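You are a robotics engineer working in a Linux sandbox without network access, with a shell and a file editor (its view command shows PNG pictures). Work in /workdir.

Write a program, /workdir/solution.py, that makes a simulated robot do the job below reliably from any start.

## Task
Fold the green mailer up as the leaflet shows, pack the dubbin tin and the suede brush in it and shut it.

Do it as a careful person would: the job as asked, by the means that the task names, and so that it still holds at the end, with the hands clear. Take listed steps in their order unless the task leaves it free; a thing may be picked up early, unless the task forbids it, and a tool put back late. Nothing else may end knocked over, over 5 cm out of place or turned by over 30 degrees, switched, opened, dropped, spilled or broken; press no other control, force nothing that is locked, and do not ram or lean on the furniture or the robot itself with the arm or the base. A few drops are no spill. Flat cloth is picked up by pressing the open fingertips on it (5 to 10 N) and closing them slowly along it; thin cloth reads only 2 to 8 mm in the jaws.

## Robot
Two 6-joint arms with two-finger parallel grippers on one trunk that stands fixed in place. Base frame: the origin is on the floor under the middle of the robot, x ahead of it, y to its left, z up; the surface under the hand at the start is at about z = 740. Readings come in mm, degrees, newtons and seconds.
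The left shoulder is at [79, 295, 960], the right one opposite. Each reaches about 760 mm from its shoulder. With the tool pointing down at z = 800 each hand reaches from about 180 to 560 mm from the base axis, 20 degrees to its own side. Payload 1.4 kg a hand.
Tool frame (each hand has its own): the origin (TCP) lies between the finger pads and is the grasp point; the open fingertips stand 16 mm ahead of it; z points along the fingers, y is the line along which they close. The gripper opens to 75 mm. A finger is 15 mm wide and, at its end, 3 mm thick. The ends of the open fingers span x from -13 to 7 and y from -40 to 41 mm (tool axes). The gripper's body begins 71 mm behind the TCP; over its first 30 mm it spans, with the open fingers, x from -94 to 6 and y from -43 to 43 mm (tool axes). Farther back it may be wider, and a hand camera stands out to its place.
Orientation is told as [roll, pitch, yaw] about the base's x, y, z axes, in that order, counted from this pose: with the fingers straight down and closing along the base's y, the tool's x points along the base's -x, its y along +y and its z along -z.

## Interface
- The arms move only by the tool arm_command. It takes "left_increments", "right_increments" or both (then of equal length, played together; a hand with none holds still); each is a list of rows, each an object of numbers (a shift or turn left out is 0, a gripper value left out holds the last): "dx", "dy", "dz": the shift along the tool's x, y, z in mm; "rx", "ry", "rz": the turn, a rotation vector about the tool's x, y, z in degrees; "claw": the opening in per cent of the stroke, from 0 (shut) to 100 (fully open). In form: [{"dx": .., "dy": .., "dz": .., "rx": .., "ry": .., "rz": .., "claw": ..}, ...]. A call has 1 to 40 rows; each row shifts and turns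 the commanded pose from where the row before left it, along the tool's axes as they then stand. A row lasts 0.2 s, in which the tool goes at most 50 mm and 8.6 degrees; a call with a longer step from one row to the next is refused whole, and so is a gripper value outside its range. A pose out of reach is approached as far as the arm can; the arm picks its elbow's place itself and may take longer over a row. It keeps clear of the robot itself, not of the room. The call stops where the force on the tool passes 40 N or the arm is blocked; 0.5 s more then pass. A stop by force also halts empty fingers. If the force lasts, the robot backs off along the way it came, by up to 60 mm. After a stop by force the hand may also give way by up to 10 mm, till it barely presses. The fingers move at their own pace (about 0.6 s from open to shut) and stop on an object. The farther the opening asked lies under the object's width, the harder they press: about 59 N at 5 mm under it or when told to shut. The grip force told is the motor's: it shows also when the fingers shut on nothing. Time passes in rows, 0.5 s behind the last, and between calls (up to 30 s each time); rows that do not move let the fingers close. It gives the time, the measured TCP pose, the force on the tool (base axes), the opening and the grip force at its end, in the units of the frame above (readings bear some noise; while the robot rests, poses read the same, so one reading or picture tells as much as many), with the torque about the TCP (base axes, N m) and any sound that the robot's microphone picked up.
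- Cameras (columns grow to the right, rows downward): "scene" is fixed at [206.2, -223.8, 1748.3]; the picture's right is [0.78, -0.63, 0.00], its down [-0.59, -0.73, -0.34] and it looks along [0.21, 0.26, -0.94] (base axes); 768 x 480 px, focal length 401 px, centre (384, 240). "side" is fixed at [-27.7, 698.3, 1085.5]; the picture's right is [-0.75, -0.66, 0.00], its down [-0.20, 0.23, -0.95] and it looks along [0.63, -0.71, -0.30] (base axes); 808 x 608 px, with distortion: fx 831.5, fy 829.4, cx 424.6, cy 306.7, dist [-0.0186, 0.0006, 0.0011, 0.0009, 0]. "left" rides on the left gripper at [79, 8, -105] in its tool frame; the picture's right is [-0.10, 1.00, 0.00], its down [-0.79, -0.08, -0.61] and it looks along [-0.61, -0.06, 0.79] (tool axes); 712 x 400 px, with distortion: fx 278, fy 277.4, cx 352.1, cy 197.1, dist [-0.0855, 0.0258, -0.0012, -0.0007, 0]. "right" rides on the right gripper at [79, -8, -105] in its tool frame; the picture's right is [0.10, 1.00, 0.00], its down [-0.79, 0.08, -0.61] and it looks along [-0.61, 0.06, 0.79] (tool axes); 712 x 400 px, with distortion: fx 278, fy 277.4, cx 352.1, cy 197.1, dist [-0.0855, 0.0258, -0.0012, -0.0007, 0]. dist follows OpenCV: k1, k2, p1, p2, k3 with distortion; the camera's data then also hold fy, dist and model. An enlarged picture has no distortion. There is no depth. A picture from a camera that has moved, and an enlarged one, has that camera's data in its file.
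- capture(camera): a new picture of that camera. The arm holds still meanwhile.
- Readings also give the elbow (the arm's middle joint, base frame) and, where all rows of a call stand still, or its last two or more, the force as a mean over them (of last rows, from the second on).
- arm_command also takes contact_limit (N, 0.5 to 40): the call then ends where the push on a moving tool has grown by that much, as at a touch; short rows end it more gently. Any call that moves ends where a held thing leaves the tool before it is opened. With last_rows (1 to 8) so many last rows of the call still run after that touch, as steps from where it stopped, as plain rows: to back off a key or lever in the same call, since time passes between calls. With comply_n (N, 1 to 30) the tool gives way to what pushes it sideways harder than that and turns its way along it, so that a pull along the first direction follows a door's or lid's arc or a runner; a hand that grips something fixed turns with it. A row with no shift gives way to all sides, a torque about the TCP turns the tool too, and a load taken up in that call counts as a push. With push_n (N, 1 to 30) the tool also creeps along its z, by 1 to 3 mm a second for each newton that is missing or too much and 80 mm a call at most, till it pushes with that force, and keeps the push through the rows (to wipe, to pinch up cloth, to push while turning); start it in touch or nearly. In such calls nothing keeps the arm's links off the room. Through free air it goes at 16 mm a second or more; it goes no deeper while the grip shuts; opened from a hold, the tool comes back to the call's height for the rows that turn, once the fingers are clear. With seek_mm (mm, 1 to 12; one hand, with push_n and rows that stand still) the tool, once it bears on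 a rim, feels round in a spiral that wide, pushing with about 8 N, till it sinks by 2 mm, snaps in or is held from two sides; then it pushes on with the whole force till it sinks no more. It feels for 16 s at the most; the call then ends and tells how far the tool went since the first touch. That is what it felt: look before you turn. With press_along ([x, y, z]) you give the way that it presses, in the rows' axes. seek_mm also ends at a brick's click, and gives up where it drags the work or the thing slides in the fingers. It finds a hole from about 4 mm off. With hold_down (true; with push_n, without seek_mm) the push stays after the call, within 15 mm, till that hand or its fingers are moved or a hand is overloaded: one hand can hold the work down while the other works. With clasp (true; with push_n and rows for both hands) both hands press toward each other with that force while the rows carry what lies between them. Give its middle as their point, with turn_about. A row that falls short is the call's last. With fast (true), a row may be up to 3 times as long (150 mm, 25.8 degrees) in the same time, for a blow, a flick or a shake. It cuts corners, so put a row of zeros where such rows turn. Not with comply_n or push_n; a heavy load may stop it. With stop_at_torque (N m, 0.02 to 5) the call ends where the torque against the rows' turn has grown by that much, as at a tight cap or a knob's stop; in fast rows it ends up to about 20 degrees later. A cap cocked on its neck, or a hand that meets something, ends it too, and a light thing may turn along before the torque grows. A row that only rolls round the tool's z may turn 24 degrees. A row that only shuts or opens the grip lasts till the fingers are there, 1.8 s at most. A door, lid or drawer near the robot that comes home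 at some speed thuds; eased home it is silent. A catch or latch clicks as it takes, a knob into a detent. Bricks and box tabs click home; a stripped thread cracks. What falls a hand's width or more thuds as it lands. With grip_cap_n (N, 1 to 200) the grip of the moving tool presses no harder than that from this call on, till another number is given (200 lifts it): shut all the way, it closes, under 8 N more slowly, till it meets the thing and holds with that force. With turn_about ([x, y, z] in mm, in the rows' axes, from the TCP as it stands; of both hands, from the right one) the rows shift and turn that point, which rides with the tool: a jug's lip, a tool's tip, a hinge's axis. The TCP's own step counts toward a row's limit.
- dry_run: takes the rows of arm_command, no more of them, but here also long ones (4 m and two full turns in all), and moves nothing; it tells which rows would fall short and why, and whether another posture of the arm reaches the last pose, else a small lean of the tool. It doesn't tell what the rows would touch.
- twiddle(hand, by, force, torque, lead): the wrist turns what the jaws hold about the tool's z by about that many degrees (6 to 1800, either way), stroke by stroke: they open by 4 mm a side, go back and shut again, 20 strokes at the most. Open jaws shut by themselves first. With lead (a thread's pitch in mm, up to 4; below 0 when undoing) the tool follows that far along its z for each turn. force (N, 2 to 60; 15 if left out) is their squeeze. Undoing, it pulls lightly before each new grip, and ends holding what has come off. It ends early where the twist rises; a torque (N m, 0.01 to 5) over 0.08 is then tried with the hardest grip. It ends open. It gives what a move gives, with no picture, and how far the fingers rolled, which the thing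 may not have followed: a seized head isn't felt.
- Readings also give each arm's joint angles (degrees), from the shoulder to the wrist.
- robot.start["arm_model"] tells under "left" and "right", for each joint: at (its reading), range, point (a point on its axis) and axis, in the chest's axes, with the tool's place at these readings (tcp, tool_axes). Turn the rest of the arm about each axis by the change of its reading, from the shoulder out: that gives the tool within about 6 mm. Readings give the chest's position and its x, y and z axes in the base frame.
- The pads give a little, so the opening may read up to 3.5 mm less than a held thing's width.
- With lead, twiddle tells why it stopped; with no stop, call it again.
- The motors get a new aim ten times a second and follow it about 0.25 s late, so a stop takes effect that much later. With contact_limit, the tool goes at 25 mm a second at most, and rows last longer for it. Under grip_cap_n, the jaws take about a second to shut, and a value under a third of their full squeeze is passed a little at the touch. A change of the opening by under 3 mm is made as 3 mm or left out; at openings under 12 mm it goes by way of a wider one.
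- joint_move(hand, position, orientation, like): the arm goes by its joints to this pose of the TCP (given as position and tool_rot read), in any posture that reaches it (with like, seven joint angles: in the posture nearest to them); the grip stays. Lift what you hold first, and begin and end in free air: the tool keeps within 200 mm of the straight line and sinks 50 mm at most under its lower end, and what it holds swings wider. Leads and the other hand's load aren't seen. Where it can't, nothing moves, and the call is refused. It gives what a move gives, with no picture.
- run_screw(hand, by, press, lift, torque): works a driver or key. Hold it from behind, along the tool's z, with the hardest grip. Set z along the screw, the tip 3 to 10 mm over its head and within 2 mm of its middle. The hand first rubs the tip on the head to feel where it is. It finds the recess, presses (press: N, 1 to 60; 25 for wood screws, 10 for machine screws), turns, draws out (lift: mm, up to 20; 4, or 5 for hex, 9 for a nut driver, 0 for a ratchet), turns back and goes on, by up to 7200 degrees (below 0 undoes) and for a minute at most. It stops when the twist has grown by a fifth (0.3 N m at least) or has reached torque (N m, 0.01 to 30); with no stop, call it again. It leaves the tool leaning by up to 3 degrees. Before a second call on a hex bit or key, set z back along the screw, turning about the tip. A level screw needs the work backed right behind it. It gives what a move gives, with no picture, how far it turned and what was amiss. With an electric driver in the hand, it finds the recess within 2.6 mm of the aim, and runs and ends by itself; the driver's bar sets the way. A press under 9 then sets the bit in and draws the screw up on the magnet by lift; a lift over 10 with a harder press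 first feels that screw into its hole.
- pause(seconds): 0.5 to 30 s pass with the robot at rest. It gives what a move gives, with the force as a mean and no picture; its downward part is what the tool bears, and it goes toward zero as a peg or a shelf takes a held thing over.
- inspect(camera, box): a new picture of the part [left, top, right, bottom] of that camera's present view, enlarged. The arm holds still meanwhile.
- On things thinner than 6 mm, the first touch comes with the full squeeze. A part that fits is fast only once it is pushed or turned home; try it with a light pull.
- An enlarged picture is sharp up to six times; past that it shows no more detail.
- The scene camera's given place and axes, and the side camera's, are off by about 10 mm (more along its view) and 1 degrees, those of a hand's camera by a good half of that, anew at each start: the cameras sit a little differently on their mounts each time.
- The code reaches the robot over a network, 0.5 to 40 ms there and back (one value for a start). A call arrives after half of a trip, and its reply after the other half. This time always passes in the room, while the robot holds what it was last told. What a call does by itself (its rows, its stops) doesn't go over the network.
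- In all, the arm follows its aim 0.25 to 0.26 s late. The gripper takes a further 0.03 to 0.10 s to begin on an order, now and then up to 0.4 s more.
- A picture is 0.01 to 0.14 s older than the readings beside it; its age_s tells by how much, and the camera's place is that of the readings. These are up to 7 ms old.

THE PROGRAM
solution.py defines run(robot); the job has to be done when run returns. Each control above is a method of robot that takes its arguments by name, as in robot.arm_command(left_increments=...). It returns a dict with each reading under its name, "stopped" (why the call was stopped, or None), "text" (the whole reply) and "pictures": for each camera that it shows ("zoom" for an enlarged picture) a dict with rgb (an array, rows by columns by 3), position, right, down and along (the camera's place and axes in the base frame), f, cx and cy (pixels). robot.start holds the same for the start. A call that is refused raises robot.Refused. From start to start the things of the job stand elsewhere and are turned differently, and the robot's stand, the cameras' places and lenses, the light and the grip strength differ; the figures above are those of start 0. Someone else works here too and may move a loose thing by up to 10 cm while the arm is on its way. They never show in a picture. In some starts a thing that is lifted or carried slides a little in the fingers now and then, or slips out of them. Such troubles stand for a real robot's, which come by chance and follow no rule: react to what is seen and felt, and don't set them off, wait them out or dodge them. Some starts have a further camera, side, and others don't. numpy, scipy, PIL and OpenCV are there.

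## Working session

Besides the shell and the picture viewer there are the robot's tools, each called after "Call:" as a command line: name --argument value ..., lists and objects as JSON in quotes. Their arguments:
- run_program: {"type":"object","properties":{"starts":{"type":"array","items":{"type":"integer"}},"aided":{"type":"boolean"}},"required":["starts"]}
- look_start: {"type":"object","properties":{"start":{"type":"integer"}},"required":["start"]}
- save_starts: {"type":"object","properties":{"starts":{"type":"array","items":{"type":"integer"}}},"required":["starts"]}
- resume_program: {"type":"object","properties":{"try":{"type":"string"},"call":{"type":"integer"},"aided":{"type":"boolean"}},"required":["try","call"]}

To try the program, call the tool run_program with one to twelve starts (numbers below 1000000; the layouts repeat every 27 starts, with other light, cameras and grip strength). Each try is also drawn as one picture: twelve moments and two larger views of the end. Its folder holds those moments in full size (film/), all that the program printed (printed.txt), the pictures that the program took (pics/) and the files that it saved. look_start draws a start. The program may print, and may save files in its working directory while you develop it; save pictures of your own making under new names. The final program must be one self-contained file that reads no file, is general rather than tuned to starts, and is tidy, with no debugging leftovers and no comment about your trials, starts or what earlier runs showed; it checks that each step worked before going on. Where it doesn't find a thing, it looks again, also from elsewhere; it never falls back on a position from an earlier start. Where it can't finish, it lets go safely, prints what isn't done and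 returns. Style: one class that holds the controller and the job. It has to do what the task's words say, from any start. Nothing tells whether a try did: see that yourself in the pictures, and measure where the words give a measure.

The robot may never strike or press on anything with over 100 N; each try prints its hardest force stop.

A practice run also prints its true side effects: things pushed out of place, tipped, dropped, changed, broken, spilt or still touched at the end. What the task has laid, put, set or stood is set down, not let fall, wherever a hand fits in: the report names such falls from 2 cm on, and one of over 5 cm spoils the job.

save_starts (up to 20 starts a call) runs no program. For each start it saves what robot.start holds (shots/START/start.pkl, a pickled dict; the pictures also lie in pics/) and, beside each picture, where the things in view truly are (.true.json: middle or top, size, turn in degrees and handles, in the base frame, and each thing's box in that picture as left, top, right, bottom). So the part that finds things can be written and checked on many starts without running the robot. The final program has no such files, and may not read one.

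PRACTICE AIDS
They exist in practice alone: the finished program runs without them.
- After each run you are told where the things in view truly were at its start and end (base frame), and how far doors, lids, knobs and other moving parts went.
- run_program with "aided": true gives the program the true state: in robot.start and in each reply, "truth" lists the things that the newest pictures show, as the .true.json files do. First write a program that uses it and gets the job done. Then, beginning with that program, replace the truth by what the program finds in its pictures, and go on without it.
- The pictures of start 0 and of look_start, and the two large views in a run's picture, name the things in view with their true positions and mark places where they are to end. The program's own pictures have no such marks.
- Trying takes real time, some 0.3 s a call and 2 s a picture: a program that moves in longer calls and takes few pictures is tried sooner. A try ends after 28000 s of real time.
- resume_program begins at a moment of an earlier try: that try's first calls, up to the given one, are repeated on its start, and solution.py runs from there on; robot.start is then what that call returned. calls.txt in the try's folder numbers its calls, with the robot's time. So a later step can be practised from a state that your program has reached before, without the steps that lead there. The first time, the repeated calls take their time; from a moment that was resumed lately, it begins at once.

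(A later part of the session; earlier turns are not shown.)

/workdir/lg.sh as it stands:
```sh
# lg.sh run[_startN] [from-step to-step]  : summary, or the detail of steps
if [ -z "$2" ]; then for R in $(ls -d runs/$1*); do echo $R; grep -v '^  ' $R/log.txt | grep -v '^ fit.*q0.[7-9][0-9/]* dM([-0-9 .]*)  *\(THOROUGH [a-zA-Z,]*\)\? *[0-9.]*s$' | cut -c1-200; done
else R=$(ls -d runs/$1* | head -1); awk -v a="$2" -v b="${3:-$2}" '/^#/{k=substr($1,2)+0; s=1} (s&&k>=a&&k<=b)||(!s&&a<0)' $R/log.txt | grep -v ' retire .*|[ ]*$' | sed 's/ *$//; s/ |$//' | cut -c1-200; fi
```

```bash
cd /workdir && wc src/*.py && cat src/h_job.py src/f_place.py
```

```text
   156   1004   6759 src/a_head.py
   278   1716  15249 src/b_arms.py
    74    531   4689 src/c_model.py
   298   2048  17726 src/d_vision.py
    88    506   7101 src/dev.py
   187   1080  10024 src/e_survey.py
   251   1735  14137 src/f_place.py
   382   2223  18970 src/g_fold.py
   125    751   6671 src/h_job.py
  1839  11594 101326 total

    # ------------------------------------------------------------ the job

    def place_blank(self):
        """The next move that brings the flat blank to where its lid points at one hand, if any is needed."""
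        angle = wrap(self.berth[2] - self.state[2])
        if abs(angle) > 14:
            astray = self.hub - self.in_room(BLANK_CENTRE)[:2]
            if np.linalg.norm(astray) < 140 and (push := self.plan_push(self.state[POSE], angle)[1]):
                return f"turn the blank by up to {abs(angle) // 30 * 30 + 30:.0f} degrees", self.turn_blank, *push
            poses = [self.state[POSE] + (*(astray + shift), 0) for shift in product(range(-75, 76, 25), repeat=2)]
            worth = np.reshape([self.plan_push(pose, angle)[0] for pose in poses], (7, 7)).clip(-20)
            best = cv2.blur(worth, (3, 3)).ravel() + worth.ravel()
            if worth.flat[best.argmax()] == -20:
                raise LookupError("there is no room to turn the blank")
            return "slide the blank to where it can be turned", self.drag_blank, poses[best.argmax()]
        if not self.at(self.berth, 30, 14):
            return "slide the blank between the hands", self.drag_blank, self.berth
        return None

    def next_wall_step(self):
        """The next step toward standing front and back walls, if any is needed."""
        front, back, lid = map(self.angle, ("front", "back", "lid"))
        if front < 8 and back < 12 and lid < 10:
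            return self.place_blank() or ("lift the tuck flap", self.lift_tuck, self.lead)
        if not self.at(self.berth, 70, 180):
            return "slide the blank back between the hands", self.drag_blank, self.berth
        if front < 6 or back < 12:
            return "break the walls' creases", self.break_creases, self.lead
        fronts, backs = self.tries["raise the front wall"], self.tries["raise the back wall"]
        if back < 55 and front < (81 if fronts < 2 and not backs else 65):
            return "raise the front wall", self.raise_front, self.lead
        if back < (78 if backs < 2 else 65):
            return "raise the back wall", self.raise_back, self.lead
        return None

    def next_side_step(self):
        """The next step toward finished side walls, if any is needed."""
        for side, word in HANDS.items():
            if self.angle("outer", side) < 20 and min(self.angle(f"{end} ear", side) for end in ("front", "back")) < 70:
                return f"fold the {word} ears in", self.fold_ears, side
        for side, word in HANDS.items():
            outer, flap = self.angle("outer", side), self.flap(side)
            square, stand = f"square the walls for the {word} side", f"raise the {word} wall"
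            roll = f"roll the {word} wall in"
            if self.wall_down(side) and (self.clicks[side] > 1 or self.tries[roll] > 2):
                continue
            if 2 * outer + flap < 13:
                return f"curl the {word} flap", self.curl_flap, side
            if min(self.angle("front"), self.angle("back")) < 83 and self.tries[square] <= self.tries[roll]:
                return square, self.square_walls, side
            if outer < 25 or flap < 55 and self.tries[stand] < 2 + self.tries[roll]:
                return stand, self.raise_side, side
            return roll, self.roll_wall, side
        return None

    def next_lid_step(self):
        """The next step toward a shut lid, if any is needed."""
        if self.ajar() < 35:
            return ("press the lid home", self.press_lid) if self.gap > 5 or self.ajar() > 14 else None
        for side, word in HANDS.items():
            if self.angle("wing", side) < 88 and not self.tries["turn the box sideways"]:
                if not self.at((*self.desk, -90), 32, 10):
                    return "turn the box to face the robot", self.swing_box, (*self.desk, -90)
                return f"fold the {word} wing", self.fold_wing, side
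        if not self.at((self.desk[0] - 10, 0, 0), *((90, 35) if self.tries["bend the tuck flap"] else (40, 12))):
            return "turn the box sideways", self.swing_box, (self.desk[0] - 10, 0, 0)
        if not self.brush_seated and self.tries["push the brush back"] < 3:
            return "push the brush back", self.seat_brush
        if self.angle("tuck") < 36:
            return "bend the tuck flap", self.bend_tuck
        return "close the lid", self.close_lid

    def next_step(self):
        """What is to be done next: its description, its method and the method's arguments."""
        if not self.things:
            return self.next_lid_step()
        for name in self.things:
            if not self.wall_down(-1) and self.parking(name)[1] > 18 and self.tries[f"set the {name} aside"] < 3:
                return f"set the {name} aside", self.park, name
        if not self.tries["turn the box to face the robot"] and (step := self.next_wall_step()):
            return step
        if not self.at((*self.desk, -90), 32, 10):
            return "turn the box to face the robot", self.swing_box, (*self.desk, -90)
        name = "brush" if "brush" in self.things else "tin"
        return self.next_side_step() or (f"pack the {name}", self.pack, name)

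    def attempt(self, step, *arguments):
        """Run a step, and look at what came of it."""
        try:
            step(*arguments)
        except (RuntimeError, self.robot.Refused) as trouble:
            print(f"{self.goal}: {trouble}")
            self.command = {side: self.reading(side) for side in HANDS}
        if step in (self.close_lid, self.press_lid):
            self.review_lid()
        else:
            self.survey()
        if step == self.pack:
            self.check_packed(*arguments)
        elif step == self.park:
            self.spot(*arguments)
        elif self.tries[self.goal] > 1:
            for name in self.things:
                self.spot(name)

    def run(self):
        try:
            self.get_bearings()
            while step := self.next_step():
                self.goal = step[0]
                self.tries[self.goal] += 1
                if self.tries[self.goal] > TRIES:
                    raise LookupError(f"{TRIES} tries were not enough")
                self.attempt(*step[1:])
            print("The mailer is folded, packed and shut.")
        except (LookupError, RuntimeError, self.robot.Refused) as trouble:
            print(f"Not done: could not {self.goal} ({trouble}); the steps after that are left undone.")
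            for side in list(self.busy):
                with suppress(RuntimeError, self.robot.Refused):
                    self.retire(side)


def run(robot):
    MailerPacker(robot).run()

    # ------------------------------------------------------------ the tin and the brush

    def out_of_the_way(self, points):
        """How far these points lie outside the area that the mailer and the hands at work sweep."""
        def beside(start, end, radius):
            along = np.subtract(end, start)
            share = np.clip((points - start) @ along / (along @ along + 1), 0, 1)
            return np.linalg.norm(points - start - share[..., None] * along, axis=-1) - radius

        gaps = [beside(self.desk + (0, 120), self.desk - (0, 120), 125), beside(self.desk, self.desk, 200)]
        if self.angle("back") < 55:
            gaps.append(beside(self.berth[:2], self.berth[:2] - (0, 170 * self.lead), 125))
            gaps.append(beside(self.berth[:2], self.desk, 200))
        if self.angle("lid") < 4 > self.angle("back") and not self.at(self.berth, 30, 14):
            gaps.append(beside(self.in_room(BLANK_CENTRE)[:2], self.hub, BLANK_RADIUS))
        return np.min(gaps, 0)

    def grip_ways(self, side, name, points, yaw, tilt):
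        """Headings in which the hand might lean to take a thing at these points, and how awkward each is."""
        ways = np.arange(0, 360, 15) if name == "tin" or yaw is None else yaw + np.array([0, 180])
        rotations, points = np.array([lean(way, tilt, way) for way in ways]), points[..., None, :]
        box = self.state[:2] if self.angle("back") > 20 else self.desk
        fit = np.linalg.norm(points + (rotations @ (80, 0, -120))[:, :2] - box, axis=-1) > 160
        fit &= self.can_work(side, points, rotations, 0 if yaw is None else 40)
        strain = self.twist(side, points, rotations) + 45 * ~self.can_work(side, points, rotations)
        return ways, np.where(fit, strain, np.inf)

    def parking(self, name):
        """The best pose in which to leave a thing, and by how much that beats where it is."""
        pose, size = self.things[name], THINGS[name][0][:, 0].max()
        side = 1 if pose[1] < self.hub[1] else -1
        points = np.vstack([self.cells[::2, ::2].reshape(-1, 2), pose[:2]])
        ways, strain = self.grip_ways(side, name, points, None, GRIP_TILT)
        seen = self.project(self.scene, *self.camera(self.scene, self.state), np.c_[points, points[:, 0] * 0 + BENCH])
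        seen = self.pick(np.ones_like(self.scene["green"]), seen[:, None] + [(-35, -35), (35, 35)]).min(1)
        worth = np.minimum(self.out_of_the_way(points) - size, 25) + 15 * seen
        here = worth[-1] - 40 * np.isinf(self.grip_ways(side, name, pose[:2], pose[2], GRIP_TILT)[1].min())
        fit = (self.clearance(points) > size + 22) & (self.from_brink(points) > size + 18) & (strain.min(1) < 70)
        fit &= -side * (points[:, 1] - self.hub[1]) > 100
        for other in self.things.values():
            fit &= (other is pose) | (np.linalg.norm(points - other[:2], axis=1) > 130)
        worth = np.where(fit, worth - np.linalg.norm(points - pose[:2], axis=1) / 50, -np.inf)
        best = worth.argmax()
        return np.r_[points[best], ways[strain[best].argmin()]], worth[best] - here

    def sight(self, side, name, floor):
        """Where this hand's camera sees a thing in the frame, which has its origin where the thing should be."""
        contrast, seen = self.find_thing(self.capture(side), name, self.things[name], 40, floor)
        x, y, _ = self.basis.T @ (seen - self.things[name])
        if contrast > 0.9 and abs(x) < 20 and abs(y) < 25:
            return x, y
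        if self.tries[self.goal] < 3:
            raise RuntimeError(f"the {name} is not where it was")
        return 0, 0

    def take(self, side, name, tilts):
        """Pick a thing up; the frame is then the thing's, with the hand leaning toward its -y."""
        pose = self.things[name]
        for tilt in tilts:
            ways, strain = self.grip_ways(side, name, pose[:2], pose[2], tilt)
            if np.isfinite(strain.min()):
                break
        else:
            return False
        self.use_frame((*pose[:2], ways[strain.argmin()] + 90))
        self.fly(side, [(0, -25, 170), (0, -25, 75)], wall_hand(0, tilt), 75)
        x, y = self.sight(side, name, 0)
        floor = self.touch(side, x, y / 2, start=40) - 3
        self.fly(side, (x, y / 2, floor + 10))
        x, y = self.sight(side, name, floor)
        self.fly(side, (x, y + 4, floor + 10))
        self.grip(side, 25, *WIDTHS[name])
        self.shift(side, UP * 32, step=12)
        return True

    def set_down(self, side, name, floor):
        """Lower what the hand holds until it stands."""
        self.check_grip(side, *WIDTHS[name])
        for limit in (4, 7):
            self.move(side, (*self.aim(side)[:2], floor - 4), step=3, contact_limit=limit)
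            if self.tip(side)[2] < floor + 17:
                break

    def park(self, name):
        """Set a thing down where it is out of the way and easy to take again."""
        pose = self.parking(name)[0]
        side = 1 if self.things[name][1] < self.hub[1] else -1
        if not self.take(side, name, (GRIP_TILT, 20, 40, 5)):
            self.draw_near(side, name)
            return
        rotation, height = self.attitude(side), self.aim(side)[2]
        self.use_frame((*pose[:2], pose[2] + 90))
        self.move(side, (0, 4, height), rotation, step=22, rest=2)
        self.things[name] = pose
        self.move(side, (0, 4, 24), step=8)
        self.set_down(side, name, 0)
        self.jaws(side, 75)
        self.shift(side, UP * 70)

    def draw_near(self, side, name):
        """Hook the shut fingers behind a thing that is too far to grip, and pull it toward the shoulder."""
        pose = self.things[name]
        home = self.shoulder(side)[:2] - pose[:2]
        way = np.degrees(np.arctan2(home[1], home[0]))
        self.use_frame((*pose[:2], way))
        skew, depth = (wrap(pose[2] + 90 - way, 180), 17) if name == "brush" else (0, 27)
        if abs(skew) > 62:
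            skew, depth = wrap(skew + 90, 180), 47
        hook = UP * 9 - heading(skew) * depth - (26, 0, 0)
        rotation = self.within_reach(side, hook, lean(0, 25, 90 * side))
        self.fly(side, [hook + (120, 0, 140), hook + UP * 45], rotation, 0)
        pull = 130 * heading(skew * 0.6)
        self.move(side, [hook, hook + pull], rotation, step=7, rest=2)
        self.shift(side, UP * 70)
        self.things[name] = pose + self.basis @ pull * 0.8

    def pack(self, name):
        """Lay the brush across the box against its back wall, or the tin in the other half."""
        side = 1 if self.things[name][1] < self.state[1] else -1
        if not self.take(side, name, (GRIP_TILT,)):
            self.park(name)
            return
        self.use_frame(self.state, side)
        half = -np.sign(self.contents["brush"][0] * side) if name == "tin" else 1
        straight = wall_hand(0, GRIP_TILT)
        entry, rotation = ((20, -3), spin(52) @ straight) if name == "brush" else ((half * 27, 2), straight)
        entry = np.array([*entry, 0]) + rotation @ straight.T @ (0, 4, 0)
        start = self.aim(side)
        self.move(side, (max(start[0], 200), *start[1:]), step=22)
        self.move(side, [(200, -30, start[2]), (165, -30, 80)], straight, step=22, rest=2)
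        self.glance(side)
        self.fly(side, [(entry[0] + 30, -20, 80), entry + UP * 76], rotation)
        self.things[name] = self.in_room(entry * (side, 1, 1)) * (1, 1, 0)
        if self.move(side, entry + UP * 24, step=5, contact_limit=7) and self.tip(side)[2] > 34:
            self.move(side, entry + UP * 24, step=5, contact_limit=10)
        if name == "brush":
            self.move(side, [(24, 4, 21), (33, 4, 19), (33, 14, 19)], straight, step=5, rest=2)
        self.set_down(side, name, CARD)
        self.jaws(side, self.opening(side) + 12)
        self.move(side, [self.aim(side) + (0, -10, 40), (entry[0], -35, 110), (190, -40, 150)])

    # ------------------------------------------------------------ placing the mailer

    def at(self, pose, distance, angle):
        return np.linalg.norm(self.state[:2] - pose[:2]) < distance and abs(wrap(self.state[2] - pose[2])) < angle

    def has_room(self, pose, tips=()):
        """Whether the flat blank can lie in this pose, and a fingertip be at these points."""
        card = self.in_room(OUTLINE, pose)
        points = np.vstack([card, *tips])[:, :2]
        return (self.from_brink(self.in_room(BLANK_CENTRE, pose)) > 60 and self.clearance(card).min() > 12
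                and all(np.linalg.norm(points - thing[:2], axis=1).min() > 45 for thing in self.things.values())
                and all(self.from_brink(tip) > 18 and self.clearance(tip[None]) > 50 for tip in tips))

    def pushing_hand(self, side, path, ways):
        """A turn of the hand that can follow the path.  Pushing away from its camera, it would ride over an edge."""
        for camera in 180 + side * np.array([0, 20, -20, 40, -40, 60, -60, 80, -80, 100]):
            rotation = bench_hand(path.mean(0), camera)
            if (ways @ heading(camera) > 0.05).all() and self.can_work(side, path, rotation, 10).all():
                return rotation
        return None

    def plan_push(self, start, angle):
        """The best push that turns the blank from this pose toward this angle: its worth, and how to make it."""
        best = -np.inf, None
        for (spot, way), half, side in product(PUSHES, HANDS, HANDS):
            spot, way = np.multiply(spot, (half, 1, 1)), np.multiply(way, (half, 1, 1))
            arm = np.cross(spot - BLANK_CENTRE, way)[2]
            if arm * angle < 0:
                continue
            pivot = BLANK_CENTRE + np.cross(UP, way) * BLANK_GYRATION ** 2 / arm
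            path = self.in_room([spot - way * 20], start)
            for swing in np.sign(angle) * np.arange(0, min(abs(angle), 50) + 2, 4):
                pose = np.r_[self.in_room(pivot - spin(swing) @ pivot, start)[:2], start[2] + swing]
                path = np.vstack([path, self.in_room(spot, pose)])
                rotation = self.pushing_hand(side, path, np.array([spin(start[2]) @ way, spin(pose[2]) @ way]))
                if rotation is None or not self.has_room(pose, path[[0, -1]]):
                    break
                astray = np.linalg.norm(self.in_room(BLANK_CENTRE, pose)[:2] - self.hub)
                worth = abs(swing) - astray / 15 - abs(path[0, 1] + 200 * side) / 100
                if abs(swing) >= min(abs(angle) - 6, 16) and worth > best[0]:
                    best = worth, (side, rotation, path - UP * BENCH, pose)
        return best

    def slide(self, side, path, force, pose):
        """Take the fingertip along the path while it presses down, make up for its lag, and lift it."""
        options = {"step": 9, "rest": 2, "push_n": force}
        self.move(side, path, press_along=self.downward(side), **options)
        self.shift(side, (path[-1] - self.tip(side)) * (1, 1, 0), press_along=self.downward(side), **options)
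        self.state[POSE] = pose
        self.doubt(POSE, (20, 20, 10))
        self.lift(side, UP * 70)

    def turn_blank(self, side, rotation, path, pose):
        """Turn the flat blank by pushing its edge with a fingertip that slides on the bench."""
        self.use_frame((0, 0, 0))
        self.fly(side, [path[0] + UP * 170, path[0] + UP * 70], rotation, 0)
        self.glance(side)
        self.use_frame((0, 0, 0))
        self.slide(side, path[1:] + UP * self.touch(side, *path[0, :2]), 3, pose)

    def drag_blank(self, goal):
        """Slide the mailer to this place, with a fingertip pressed on its base; it slips by about a sixth."""
        start = self.in_room((0, 20, -BENCH))
        way = np.r_[goal[:2] - self.state[:2], 0]
        side = 1 if start[1] + way[1] / 2 < 0 else -1
        camera = 180 + side * np.clip(420 - min(start[0], start[0] + way[0]), 0, 70)
        self.use_frame((0, 0, 0))
        self.fly(side, [start + UP * 200, start + UP * 70], bench_hand(start + way / 2, camera), 0)
        self.glance(side)
        self.use_frame((0, 0, 0))
        end = start + UP * self.touch(side, *start[:2], CARD) + 1.17 * way + 5 * unit(way)
        self.shift(side, UP * 0, rest=3, push_n=8, press_along=self.downward(side))
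        self.slide(side, [end], 8, (*goal[:2], self.state[2]))

    def grip_lid(self, side):
        """Take the tuck flap and the top of the lid together, and hold the lid leaning a little forward."""
        def spot(along):
            turned, shift = self.panel_frames(self.state)["lid"]
            return turned @ (10, 206.1 + along, CARD / 2) + shift

        mirror = self.mirror
        self.use_frame(self.state, side)
        rotation = tuck_hand(np.clip(99 - self.ajar(), -15, 40), 0, 25)
        self.fly(side, [spot(66) + (60, -6, 15), spot(66) + (30, -6, 0)], rotation, 60)
        self.glance(side)
        self.disturb("lid", "tuck", "back")
        self.move(side, [spot(58) + (25, -4, 0), spot(10) + (4, -3, 0), spot(-16)], rotation, step=10)
        self.steer(side, on_tuck(82, 0, -16) + (10, 0, 0), tuck_hand(9, 0, 25), tries=3)
        self.grip(side, 50, 1.5, 7)
        self.use_frame(self.state, mirror)

    def drop_lid(self, side):
        self.jaws(side, 44)
        self.shift(side, (32 * side * self.mirror, -10, 72))

    def swing_box(self, goal):
        """Slide the standing box to this pose, holding it by its lid."""
        angle = wrap(goal[2] - self.state[2])
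        middle = wrap(self.state[2] + angle / 2 + 90)
        side = -np.sign(middle).astype(int) if abs(middle) > 12 else 1 if self.state[1] + goal[1] < 0 else -1
        self.use_frame(self.state)
        self.grip_lid(side)
        way, spot, rotation = self.basis.T @ ((*goal[:2], BENCH) - self.origin), self.tip(side), self.attitude(side)
        shares = np.linspace(0, 1, int(abs(angle) / 6 + np.linalg.norm(way) / 15) + 3)[1:]
        self.move(side, [way * share + spin(angle * share) @ spot + UP for share in shares],
                  [spin(angle * share) @ rotation for share in shares], rest=2)
        self.state[POSE] = *goal[:2], self.state[2] + angle
        self.use_frame(self.state)
        self.drop_lid(side)
```

```bash
cd /workdir && sh lg.sh 089_start20 0 3; ls runs/089_start20; ls -d /workdir/tries/* 2>/dev/null | tail -3; ls /workdir | head -100 | tr '\n' ' '
```

```text
#0 t24.0 [M=483,79,-71] -> set the tin aside
  [28] l take.fly (2 -26 76) e(-2 1 -1) F(0 0 2) o75
  find tin left c1.45 [488. 292.   0.] true [496.0, 295.0, 750.0] -64.0 0
  [31] l take.touch.fly (4 -5 41) e(0 1 -1) F(0 0 1) o75
  [34] l take.touch (5 -6 3) e(0 0 0) F(-2 -1 6) o75 |  stopped in row 15 (left hand): the force
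  [35] l take.fly (3 -1 9) e(1 -3 1) F(0 0 -2) o75
  find tin left c1.26 [494. 293.   0.] true [496.0, 295.0, 750.0] -64.0 0
  [38] l take.fly (2 6 13) e(1 -4 -3) F(1 -3 1) o75
  [39] l take.fly (2 6 13) e(1 -4 -3) F(1 -3 2) o75
  [40] l take.fly (3 3 11) e(0 -1 0) F(0 0 2) o75
  [43] l take.grip (2 2 10) e(1 0 1) F(1 0 1) o53
  [44] l take (3 1 37) e(0 1 5) F(0 0 -2) o53
  [47] l  (-1 3 40) e(1 1 2) F(1 -1 0) o53
  [48] l  (-2 -2 22) e(2 6 2) F(0 -2 1) o53
  [50] l set_down (-2 2 16) e(0 0 0) F(1 -1 1) o53 |  stopped in row 5 (left hand): the force
  [51] l jaws (-2 4 18) e(0 -2 -2) F(1 -3 0) o75
  [52] l  (-2 4 81) e(1 -2 5) F(1 0 -1) o75
  [53] l clear_hands.re (644 339 144) e(-4 -2 3) F(-1 0 -1) o75
  [56] l clear_hands.re (313 401 220) e(-3 -1 -5) F(2 0 0) o75
 fit6 scene q0.98/343 dM(2 0 0.5)    0.1s
  find tin scene c1.68 [652. 340.   0.] true [654.0, 339.0, 750.0] -64.0 0
#1 t56.6 [M=483,79,-71] -> set the brush aside
  [63] r draw_near.fly (-42 -6 58) e(0 -1 -4) F(5 0 0) o0
  [69] r draw_near (79 26 14) e(6 -1 -5) F(-3 -1 1) o0
  [70] r draw_near (82 26 80) e(2 -1 -1) F(0 0 -2) o0
  [71] r clear_hands.re (611 -270 141) e(-4 0 -2) F(2 0 -1) o0
  [75] r clear_hands.re (310 -403 216) e(0 3 -1) F(-1 0 -1) o0
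 fit7 scene q0.98/343 dM(2 0 0.5)    0.1s
  find brush scene c1.77 [ 610.1 -278.1  119. ] true [606.0, -281.0, 752.0] -62.0 0
#2 t75.6 [M=483,79,-71] -> slide the blank to where it can be turned
  [81] r fly (501 85 71) e(3 1 -1) F(-3 -3 0) o0
  fit8 right q0.77/140 dM(4 1 0.2) [ 0.2 -0.4  1.3 -2.2 -0.2  2.9]   0.3s
  [84] r touch.fly (502 86 19) e(1 0 -4) F(0 1 0) o0
  [85] r touch.fly (502 86 18) e(1 0 -3) F(1 0 0) o0
  [87] r touch (502 86 5) e(0 0 0) F(-2 -2 -1) o0 |  stopped in row 7 (right hand): the force
  [89] r  (503 86 3) e(-1 -1 3) F(-5 -4 11) o0 | M=484,79,-71
  [95] r slide (427 -107 1) e(-30 -27 5) F(2 5 8) o0 | M=423,-86,-66
  [97] r slide (400 -137 0) e(-34 -23 5) F(2 4 10) o0 | M=400,-114,-66
  [100] r slide.lift (401 -135 57) e(-1 -2 26) F(3 1 -1) o0 | M=408,-111,-66
  [101] r clear_hands.re (347 -148 219) e(-6 -4 -2) F(0 -1 -1) o0
  [103] r clear_hands.re (306 -401 218) e(4 1 -3) F(-2 0 -1) o0
 fit9 scene q1.00/303 dM(3 2 0.3)    0.1s
#3 t103.9 [M=408,-111,-66] -> set the brush aside
  [108] r take.fly (1 -27 77) e(-1 2 -2) F(0 -1 1) o74
  find brush right c1.64 [ 607.1 -274.1  119. ] true [606.0, -281.0, 752.0] -62.0 0
  [111] r take.touch.fly (2 -2 43) e(-1 -1 -3) F(0 0 1) o74
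  [115] r take.touch (1 -2 1) e(0 0 0) F(-1 0 3) o74 |  stopped in row 18 (right hand): the forc
  [116] r take.fly (1 -3 3) e(0 0 5) F(0 0 -2) o74
  [117] r take.fly (1 -3 3) e(0 0 5) F(0 -1 -1) o74
  [119] r take.fly (1 -2 9) e(0 0 -1) F(0 0 -1) o74
  find brush right c1.63 [ 611.1 -277.1  119. ] true [606.0, -281.0, 752.0] -62.0 0
  [121] r take.fly (-4 4 15) e(3 -1 -7) F(4 -1 1) o74
  [122] r take.fly (-4 4 15) e(3 -1 -7) F(4 -1 1) o74
  [124] r take.fly (-1 3 8) e(0 0 0) F(1 -1 1) o74
  [128] r take.grip (-1 3 8) e(0 1 0) F(2 -1 1) o33
  [129] r take (0 3 33) e(-2 1 7) F(-1 1 -2) o33
  [132] r  (0 -1 36) e(0 5 4) F(0 0 -1) o33
  [134] r  (0 4 24) e(0 0 0) F(0 -2 3) o24 |  stopped in row 3 (right hand): the held
!! set the brush aside: the right hand was stopped
  [135] r clear_hands.re (0 2 23) e(0 2 2) F(-1 2 1) o49
  [136] r clear_hands.re (594 -320 142) e(-3 0 2) F(0 0 -2) o49
  [138] r clear_hands.re (311 -401 220) e(-1 1 -5) F(2 0 0) o49
 fit10 scene q1.00/302 dM(3 2 0.3)    0.1s
  find brush scene c0.73 [ 632. -335.    0.] true [629.0, -325.0, 757.0] -3.0 73
  find brush scene c0.67 [ 634. -326.    9.] true [629.0, -325.0, 757.0] -3.0 73
  find brush right c0.41 [ 501. -421.    0.] true [629.0, -325.0, 757.0] -3.0 73
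  find brush left c0.33 [ 693. -349.  141.] true [629.0, -325.0, 757.0] -3.0 73
  find brush scene c0.68 [ 634. -326.  165.] true [629.0, -325.0, 757.0] -3.0 73
  find brush right c0.71 [ 628. -328.  165.] true [629.0, -325.0, 757.0] -3.0 73
  find brush left c0.70 [ 645. -333.   -8.] true [629.0, -325.0, 757.0] -3.0 73
  find brush scene c0.66 [ 634. -328.   11.] true [629.0, -325.0, 757.0] -3.0 73
  find brush right c0.40 [ 512. -422.    0.] true [629.0, -325.0, 757.0] -3.0 73
  find brush left c0.34 [641. 330.  26.] true [629.0, -325.0, 757.0] -3.0 73
  find brush scene c0.68 [ 634. -326.  165.] true [629.0, -325.0, 757.0] -3.0 73
!! Not done: could not set the brush aside (the brush cannot be found); the steps after that are left undone.
  [156] r  (306 -400 216) e(4 0 -1) F(2 0 0) o49 H3
  [158] l  (308 399 214) e(2 1 1) F(1 1 1) o75
END t159 calls 119 wall 144
calls.txt
f1.pkl
f10.pkl
f2.pkl
f3.pkl
f4.pkl
f5.pkl
f6.pkl
f7.pkl
f8.pkl
f9.pkl
film
film.png
log.txt
o1.jpg
o10.jpg
o2.jpg
o3.jpg
o4.jpg
o5.jpg
o6.jpg
o7.jpg
o8.jpg
o9.jpg
pics
printed.txt
room.png
s0.pkl
s1.pkl
s2.pkl
s3.pkl
solution.py
NOTES.md build.py dbg.py dry.py e.py e1.py e2.py e3.py e4.py e5.py e6.py ed.py ed1.py ed2.py ed3.py ed4.py ed5.py ed6.py exp.py final_mod.py geo0.py geo1.py he.npy he.py he2.py lay.py lg.sh lib0.py lib1.py lidtest.py m1.py m2.py mk.py model.py oracle.py oracle088_0.pkl oracle088_1.pkl oreg.pkl oreg.py oreg2.py oreg3.py ostat.py pics rect.py refit.py rep.py replay.py replay0.25,0.7.pkl replay2.py runs sceneval.pkl sceneval.py shots show.sh solution.py src src_074 src_080 src_086 src_088 st.py start0 t.png t1.py t10.py t2.py t3.py t4.py t5.py t6.py t7.py t8.py t9.py tb.py tile.py tk.py v 
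```

```bash
cd /workdir && cat src/a_head.py src/b_arms.py
```

```text
"""Fold the green mailer, pack the dubbin tin and the suede brush in it and shut it.

Lengths are in mm and angles in degrees.  The mailer's own frame has its origin on the
bench under the middle of the base panel, y toward the lid and z up.  A side is +1 for
the right and -1 for the left, both of the mailer and of the robot.
"""
from collections import Counter
from contextlib import suppress
from itertools import product

import cv2
import numpy as np
from scipy.spatial.transform import Rotation

BENCH = 740.0
CARD = 3.0
HANDS = {1: "right", -1: "left"}
UP = np.array([0.0, 0.0, 1.0])
TIP = np.array([0.0, 0.0, 16.0])
DOWN = np.diag([-1.0, 1.0, -1.0])


def unit(v):
    return np.asarray(v, float) / np.linalg.norm(v)


def turn(vector):
    return Rotation.from_rotvec(vector, degrees=True).as_matrix()


def spin(angle):
    return turn(UP * angle)


def rotvec(matrix):
    return Rotation.from_matrix(matrix).as_rotvec(degrees=True)


def wrap(angle, period=360):
    return (angle + period / 2) % period - period / 2


def heading(angle):
    return np.array([np.cos(np.radians(angle)), np.sin(np.radians(angle)), 0.0])


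def lean(toward, tilt, camera):
    """A hand whose wrist leans by tilt toward one heading, its camera at another."""
    return turn(heading(toward + 90) * tilt) @ spin(camera - 180) @ DOWN


def wall_hand(outward, back=27):
    """A hand astride a side wall, leaning back toward the robot and out from the box."""
    return turn([0, outward, 0]) @ lean(-90, back, -90)


def bench_hand(point, camera):
    """A hand at this point of the bench, leaning toward its camera the more the farther out it is."""
    return lean(camera, np.clip((point[0] - 280) / 7, 0, 36), camera)


def tuck_hand(tilt, camera=180, skew=20):
    """A hand astride the tuck flap, leaning toward the box's front and toward its own camera."""
    return lean(-90, tilt, camera) @ turn([0, -skew, 0])


def upright(angle):
    """The direction that rises by this angle from the mailer's y."""
    return np.array([0.0, np.cos(np.radians(angle)), np.sin(np.radians(angle))])


def tuck_edge(front, back, lid, tuck, width=42.4):
    """A point on the tuck flap while the front wall lies on the bench and the rest is lifted."""
    links = zip((107, 49.1, 103.5, width), np.cumsum([front, back, lid, tuck]))
    return (0, -53.5, CARD / 2) + sum(length * upright(angle) for length, angle in links)


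def on_tuck(ajar, tuck=0, along=0, off=0):
    """A point along the tuck flap and off its outer face, while the lid stands ajar by this angle."""
    way = 180 - ajar + tuck
    return (0, 53.5, 50.6) + 103.5 * upright(180 - ajar) + along * upright(way) + off * upright(way - 90)


def oblong(x0, x1, y0, y1):
    return [(x0, y0), (x1, y0), (x1, y1), (x0, y1)]


def die_line():
    """The blank's panels: parent, a point of the crease, the crease's axis, outline."""
    ear = np.array([(84.8, 56.5), (129.6, 56.5), (133.4, 60.5), (133.4, 83.4), (108.7, 97.7), (84.8, 99)])
    wing = [(76.8, 105.3), (89, 108.5), (106, 127), (116.6, 148.3), (116.6, 185.1), (76.8, 199.5)]
    tuck = np.array([(72.3, 206.1), (72.3, 228), (70.7, 235), (66.2, 242), (59, 247), (51, 248.5)])
    panels = {
        "base": (None, (0, 0), (0, 0), oblong(-88.2, 88.2, -53.5, 53.5)),
        "front": ("base", (0, -53.5), (-1, 0), oblong(-84.8, 84.8, -101, -53.5)),
        "back": ("base", (0, 53.5), (1, 0), oblong(-84.8, 84.8, 53.5, 102.6)),
        "lid": ("back", (0, 102.6), (1, 0), oblong(-76.8, 76.8, 102.6, 206.1)),
        "tuck": ("lid", (0, 206.1), (1, 0), np.vstack([tuck, tuck[::-1] * (-1, 1)])),
    }
    for side, word in HANDS.items():
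        for name, parent, x, outline in (
                ("front ear", "front", 84.8, ear[::-1] * (1, -1)),
                ("back ear", "back", 84.8, ear),
                ("outer", "base", 88.2, oblong(88.2, 137.3, -53.5, 53.5)),
                ("top", f"{word} outer", 137.3, oblong(137.3, 144, -50.2, 50.2)),
                ("inner", f"{word} top", 144, [(144, -49.7), (189.8, -47), (189.8, 47), (144, 49.7)]),
                ("wing", "lid", 76.8, wing)):
            panels[f"{word} {name}"] = (parent, (side * x, 0), (0, -side), np.array(outline)[::side] * (side, 1))
    return {name: (*rest, np.array(outline, float)) for name, (*rest, outline) in panels.items()}


PANELS = die_line()
OUTLINE = np.vstack([np.c_[outline, outline[:, 0] * 0] for *_, outline in PANELS.values()])

# The estimated state: the mailer's x, y and yaw, the angle of each crease, the errors of the
# arms' joint readings, and the errors (a turn and a shift) of the scene's (0) and the hands' cameras.
POSE = slice(0, 3)
CREASES = {name: 3 + index for index, name in enumerate(list(PANELS)[1:])}
JOINTS = {1: slice(19, 25), -1: slice(25, 31)}
CAMERAS = {0: slice(31, 37), 1: slice(37, 43), -1: slice(43, 49)}
FIRST_DOUBT = np.r_[999, 999, 360, [0.3] * 16, [0] * 12, [0.8] * 3, [9] * 3, [0.5, 0.5, 0.5, 1.2, 1.2, 3] * 2]

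# Outline seen from above, and the heights between which the thing shows its colour.
THINGS = {
    "tin": (np.array([27 * heading(angle)[:2] for angle in range(0, 360, 15)]), (0, 20)),
    "brush": (np.array(oblong(-47.5, 47.5, -17, 17)), (10, 24)),
}
WIDTHS = {"tin": (49, 57), "brush": (20, 37)}
CELL = 4.0
ROOM = (np.array([100.0, -600.0]), np.array([900.0, 600.0]))
GOOD_FIT = 0.6
LONG_ARMED = ("front", "back", "lid")
CHAINS = (("back", "lid"), ("lid", "tuck"), ("right outer", "right inner"), ("left outer", "left inner"))

# A finger's cross-sections (z from the tip, span in x, thickness), and the peaks of the open fingers.
FINGER = ((2, (-9, 7), 3), (-24, (-31, 8), 7), (-50, (-56, 8), 17))
FINGERTIPS = np.array([(5.0, -40.0, 0.0), (5.0, 40.0, 0.0)])
# The arm's links from the shoulder out, and from the last joints' crossing to the fingertips (tool axes).
SHOULDER, UPPER_ARM, FOREARM, WRIST, KNUCKLE = 20.0, 264.0, 252.0, 74.0, np.array([45.0, 0.0, 181.0])
REACH, WRIST_RANGE = (142.0, 504.0), (-69.0, 97.0)
JOINT_STIFFNESS = np.array([250e3, 300e3, 300e3, 18e3, 25e3, 8e3])

# The angles between which each kind of crease can come to rest.
SPANS = {"front": (-3, 108), "back": (-3, 108), "lid": (-60, 96), "tuck": (-18, 126), "ear": (-96, 120),
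         "outer": (-6, 108), "top": (-6, 96), "inner": (-50, 114), "wing": (-18, 126)}

# For sliding the flat blank: its centre of friction and the friction's mean radius, and
# spots on its right half where a fingertip can turn it, each with the way to push.
BLANK_CENTRE, BLANK_GYRATION, BLANK_RADIUS = np.array([0.0, 52.0, 0.0]), 125.0, 215.0
PUSHES = (((168, -48.3, 0), (0, 1, 0)), ((168, 48.3, 0), (0, -1, 0)), ((72.3, 220, 0), (-1, 0, 0)))
GRIP_TILT = 34
TRIES = 5


class MailerPacker:
    """The controller of the two arms, and the job."""

    def __init__(self, robot):
        self.robot, self.reply = robot, robot.start
        self.arms, self.chest = robot.start["arm_model"], np.array(robot.start["chest position"], float)
        self.command = {side: self.reading(side) for side in HANDS}
        self.point = dict.fromkeys(HANDS, np.zeros(3))
        self.mount = dict.fromkeys(HANDS, np.zeros(3))
        self.busy, self.holding, self.clicks = set(), {}, Counter()
        self.goal, self.brush_seated, self.gap = "find the mailer, the tin and the brush", False, np.inf
        self.state, self.spread = np.r_[450.0, 0 * FIRST_DOUBT[1:]], np.diag(FIRST_DOUBT ** 2)
        self.bent, self.last_bent, self.unsure, self.random = set(), set(), set(), np.random.default_rng(0)
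        self.cells = np.stack(np.meshgrid(*(np.arange(a, b, CELL) for a, b in zip(*ROOM)), indexing="ij"), -1)
        self.bare = np.zeros(self.cells.shape[:2], bool)
        self.wood, self.things, self.contents, self.tries = {}, {}, {}, Counter()
        for side in HANDS:
            self.doubt_hand(side, (320, -220 * side, BENCH + 20), DOWN, 2.5, 2.5)
        self.use_frame((0, 0, 0))
        self.build_model()

    # ------------------------------------------------------------ the arms

    def reading(self, side):
        hand = HANDS[side]
        rotation = Rotation.from_euler("xyz", self.reply[f"{hand}_tool_rot"], degrees=True).as_matrix() @ DOWN
        return np.array(self.reply[f"{hand}_position"], float), rotation

    def opening(self, side):
        return self.reply[f"{HANDS[side]}_opening"]

    def shoulder(self, side):
        return self.chest + np.multiply(self.arms[HANDS[side]]["point"][0], (1, 1, 0))

    def posture(self, side, tips, rotations):
        """The span from shoulder to wrist, and the slopes of forearm and wrist, for these poses of the fingertips."""
        fingers = rotations[..., 2]
        knuckle = tips - rotations @ KNUCKLE - self.shoulder(side)
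        radius = np.linalg.norm(knuckle[..., :2], axis=-1)
        pitch = np.arctan2(fingers[..., 2], (fingers[..., :2] * knuckle[..., :2]).sum(-1) / radius)
        out, up = radius - SHOULDER - WRIST * np.cos(pitch), knuckle[..., 2] - WRIST * np.sin(pitch)
        span = np.hypot(out, up)
        droop = np.arccos(np.clip((span ** 2 + FOREARM ** 2 - UPPER_ARM ** 2) / (2 * span * FOREARM), -1, 1))
        return span, np.degrees(np.arctan2(up, out) - droop), np.degrees(pitch)

    def joints(self, side, tip, rotation):
        """The axis of each joint and a point on it, for this pose of the fingertips."""
        _, forearm, pitch = self.posture(side, tip, rotation)
        shoulder, knuckle = self.shoulder(side), tip - rotation @ KNUCKLE
        out = unit((knuckle - shoulder) * (1, 1, 0))
        across, plane = np.cross(UP, out), np.array([out, UP, 0 * UP])
        wrist = knuckle - WRIST * heading(pitch) @ plane
        elbow = wrist - FOREARM * heading(forearm) @ plane
        return (np.array([UP, across, across, across, heading(pitch + 90) @ plane, rotation[:, 2]]),
                np.array([shoulder, shoulder + SHOULDER * out, elbow, wrist, knuckle, knuckle]))

    def turn_joints(self, side, tip, rotation, angles):
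        """The pose of the fingertips once the joints are turned by these angles."""
        axes, pivots = self.joints(side, tip, rotation)
        for swing, pivot in zip(turn(axes * angles[:, None])[::-1], pivots[::-1]):
            tip, rotation = pivot + swing @ (tip - pivot), swing @ rotation
        return tip, rotation

    def overreach(self, side, tips, rotations):
        """How far these poses lie beyond the elbow's or the wrist's range."""
        span, forearm, pitch = self.posture(side, tips, rotations)
        bend = forearm - pitch
        return np.max([span - REACH[1], REACH[0] - span, 2 * (bend - WRIST_RANGE[1]), 2 * (WRIST_RANGE[0] - bend)], 0)

    def within_reach(self, side, point, rotation):
        """The hand's turn, leaned to or from the shoulder as far as it takes to reach the point."""
        home = self.basis.T @ (self.shoulder(side) - self.origin) - point
        axis = unit(np.cross(UP, home))
        for angle in sorted(range(-30, 41), key=abs):
            position, facing = self.to_robot(side, point, turn(axis * angle) @ rotation)
            if self.overreach(side, position + facing @ TIP, facing) < 0:
                return turn(axis * angle) @ rotation
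        return rotation

    def use_frame(self, pose, mirror=1):
        """Give all places in this frame from now on.  Steps are written for the right hand and mirrored."""
        self.origin, self.mirror = np.array([pose[0], pose[1], BENCH]), mirror
        self.basis = spin(pose[2]) * (mirror, 1, 1)

    def to_frame(self, side, position, rotation):
        """The working point and the turn of a hand in the frame, from a pose as the robot tells it."""
        tip, rotation = self.turn_joints(side, position + rotation @ TIP, rotation, self.state[JOINTS[side]])
        turned = self.basis.T @ rotation * (1, self.mirror, 1)
        return self.basis.T @ (tip - self.origin) + turned @ self.point[side], turned

    def to_robot(self, side, point, turned):
        tip = self.origin + self.basis @ (point - turned @ self.point[side])
        rotation = self.basis @ turned * (1, self.mirror, 1)
        tip, rotation = self.turn_joints(side, tip, rotation, -self.state[JOINTS[side]])
        return tip - rotation @ TIP, rotation

    def tip(self, side):
        return self.to_frame(side, *self.reading(side))[0]

    def aim(self, side):
        return self.to_frame(side, *self.command[side])[0]

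    def attitude(self, side):
        return self.to_frame(side, *self.command[side])[1]

    def use_finger(self, side, rotation, opening, toward):
        """Work with the end of the finger that lies in this direction."""
        self.point[side] = np.array([0, np.sign(rotation[:, 1] @ toward) * opening / 2, 0])

    def poses(self, side, points, rotations):
        """One or more points, each with its turn: its own, one for all, or the present one."""
        points = np.reshape(points, (-1, 3)).astype(float)
        return points, np.broadcast_to(self.attitude(side) if rotations is None else rotations, (len(points), 3, 3))

    def rows(self, side, points, rotations, step):
        rows = []
        for point, rotation in zip(points, rotations):
            start, turned = self.to_frame(side, *self.command[side])
            swing = rotvec(turned.T @ self.within_reach(side, point, rotation))
            count = int(max(np.linalg.norm(point - start) / step, np.linalg.norm(swing) / 7)) + 1
            for share in np.arange(1, count + 1) / count:
                here, facing = self.command[side]
                there, next_facing = self.command[side] = self.to_robot(
                    side, start + (point - start) * share, turned @ turn(swing * share))
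                change = np.r_[facing.T @ (there - here), rotvec(facing.T @ next_facing)]
                rows.append(dict(zip(("dx", "dy", "dz", "rx", "ry", "rz"), change.tolist())))
        return rows

    def send(self, side, rows, **options):
        """Play the rows.  Tells whether a touch, or card leaving the open fingers, ended them early."""
        self.busy.add(side)
        for first in range(0, len(rows), 40):
            self.reply = self.robot.arm_command(**{f"{HANDS[side]}_increments": rows[first:first + 40]}, **options)
            self.clicks[side] += str(self.reply.get("heard")).count("click")
            if self.reply["stopped"]:
                self.command = {each: self.reading(each) for each in HANDS}
                if "contact_limit" in options or ("held" in self.reply["stopped"] and side not in self.holding):
                    return True
                raise RuntimeError(f"the {HANDS[side]} hand was stopped")
            if any(key.startswith(f"{HANDS[side]} hand out of reach") for key in self.reply):
                shortfall = np.linalg.norm(self.aim(side) - self.tip(side))
                self.command[side] = self.reading(side)
                if shortfall > 20:
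                    raise RuntimeError(f"the {HANDS[side]} hand fell short")
        return False

    def move(self, side, points, rotations=None, opening=None, step=30, rest=0, **options):
        """Take the working point through these points.  Tells whether a touch ended the move."""
        points, rotations = self.poses(side, points, rotations)
        claw = {} if opening is None else {"claw": opening / 0.75}
        for _ in range(3):
            path = np.vstack([self.aim(side), points])
            rows = self.rows(side, points, rotations, step) + [{"dx": 0.0}] * rest
            stopped = self.send(side, [{**row, **claw} for row in rows], **options)
            if not stopped or "contact_limit" in options:
                return stopped
            gaps = np.linalg.norm(path - self.tip(side), axis=1)
            leg = np.argmin(gaps[:-1] + gaps[1:] - np.linalg.norm(np.diff(path, axis=0), axis=1))
            points, rotations = points[leg:], rotations[leg:]
        raise RuntimeError(f"the {HANDS[side]} hand was stopped")

    def shift(self, side, offset, **options):
        return self.move(side, self.aim(side) + offset, **options)

    def fly(self, side, points, rotations=None, opening=None):
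        """Move through free air, and see to it that the hand arrives."""
        self.move(side, points, rotations, opening, step=38, rest=2)
        goal, rotation = self.to_frame(side, *self.command[side])
        for attempt in range(3):
            point, turned = self.to_frame(side, *self.reading(side))
            if np.linalg.norm(point - goal) < 4 and np.linalg.norm(rotvec(turned.T @ rotation)) < 1.8:
                return
            if attempt:
                self.command[side] = self.reading(side)
            self.move(side, goal, rotation, rest=3)

    def steer(self, side, points, rotations=None, beside=None, tolerance=3, tries=2, give=22):
        """Follow the points under load, making up for the arm's give and for the other hand's."""
        points, rotations = self.poses(side, points, rotations)
        lead, anchor = self.aim(side) - self.tip(side), beside and self.tip(beside)

        def carried(point):
            return point + (self.tip(beside) - anchor) * (1, 1, 0) if beside else point

        for point, rotation in zip(points, rotations):
            for _ in range(tries):
                self.move(side, carried(point) + lead, rotation, step=10)
                miss = carried(point) - self.tip(side)
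                lead, stiff = lead + 0.7 * miss, rotation[:, 2]
                sideways = lead - stiff * (lead @ stiff)
                lead = sideways * min(1, give / np.linalg.norm(sideways)) + stiff * np.clip(lead @ stiff, -5, 5)
                if np.linalg.norm(miss) < tolerance:
                    break

    def jaws(self, side, opening):
        self.holding.pop(side, None)
        self.send(side, [{"claw": opening / 0.75}])

    def grip(self, side, force, thinnest=0, thickest=75):
        """Shut the fingers with this force, and check what they hold."""
        self.holding[side] = min(75, thickest + 12)
        self.send(side, [{"claw": 0.0}] * 7, grip_cap_n=force)
        if self.opening(side) > thickest:
            self.wait(1)
        self.check_grip(side, thinnest, thickest)

    def check_grip(self, side, thinnest, thickest):
        if not thinnest <= self.opening(side) + 0.5 <= thickest + 1:
            raise RuntimeError(f"the {HANDS[side]} hand does not hold what it should")

    def wait(self, seconds):
        self.reply = self.robot.pause(seconds=seconds)

    def bear_down(self, side, force, **options):
        """Command the pose that makes the soft arm press down with this force and stay as it stands."""
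        position, facing = self.reading(side)
        point, turned = self.to_frame(side, position, facing)
        axes, pivots = self.joints(side, position + facing @ TIP, facing)
        levers = np.cross(axes, position + facing @ TIP - pivots)
        gives = -force * levers[:, 2] / JOINT_STIFFNESS
        lead, bend = gives @ levers - 0.05 * force * UP, np.degrees(gives) @ axes
        self.move(side, point + lead @ self.basis * (1, 1, 0.8), turn(bend @ self.basis * self.mirror) @ turned,
                  step=4, **options)

    def downward(self, side):
        return (-self.command[side][1][2]).tolist()

    def touch(self, side, x, y, level=0, start=12):
        """Lower the working point onto the surface at about this height, and tell where it was met."""
        self.fly(side, [(x, y, level + start + 18), (x, y, level + start)])
        for limit in (4, 6, 9):
            stopped = self.move(side, (x, y, level - 14), step=3, contact_limit=limit)
            if not stopped or self.tip(side)[2] < level + 6:
                break
        self.command[side] = self.reading(side)
        if not level - 9 < self.tip(side)[2] < level + 12:
            raise RuntimeError("the fingertip does not meet the surface where it should")
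        return self.tip(side)[2]

    def pin(self, side, x, y, force):
        """Hold the card down at this spot until the hand is lifted."""
        self.touch(side, x, y, CARD)
        self.hold_down(side, force)

    def hold_down(self, side, force):
        self.bear_down(side, force, rest=2, push_n=force, hold_down=True, press_along=self.downward(side))

    def lift(self, side, offset):
        """Take the hand off what it presses on; pressing has moved its command by an untold amount."""
        point, rotation = self.to_frame(side, *self.reading(side))
        self.move(side, [point + UP * 12, point + UP * 12 + offset], rotation, step=20, rest=2)
        self.command[side] = self.reading(side)

    def retire(self, side):
        """Let go, draw the hand back along its fingers, and take it out of the scene camera's view."""
        if side in self.holding:
            self.jaws(side, self.holding[side])
        self.point[side] = np.zeros(3)
        self.use_frame((0, 0, 0))
        back = -self.attitude(side)[:, 2]
        near = np.linalg.norm(self.tip(side)[:2] - self.state[:2]) < 170
        rise = (205 if near else 130) - self.tip(side)[2]
        if rise > 10:
            way = unit(back + UP)
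            with suppress(RuntimeError):
                self.move(side, [self.aim(side) + back * 30, self.aim(side) + back * 15 + way * max(rise, 30) / way[2]])
            self.command[side] = self.reading(side)
        home = np.array([310.0, -400.0 * side, 215.0])
        with suppress(RuntimeError):
            self.move(side, home, lean(0, 0, 180), step=38)
        self.place_arm(side, home)

    def place_arm(self, side, point):
        """Go by the joints to an upright pose, which also makes the command known exactly."""
        position, like = point + UP * (BENCH + TIP[2]), self.arms[HANDS[side]]["at"]
        self.reply = self.robot.joint_move(hand=HANDS[side], position=position.tolist(), orientation=[0, 0, 0],
                                           like=[*like[:4], 70, 90, 0])
        self.command[side] = self.reading(side) if self.reply["stopped"] else (position, DOWN)
        self.busy.discard(side)
```

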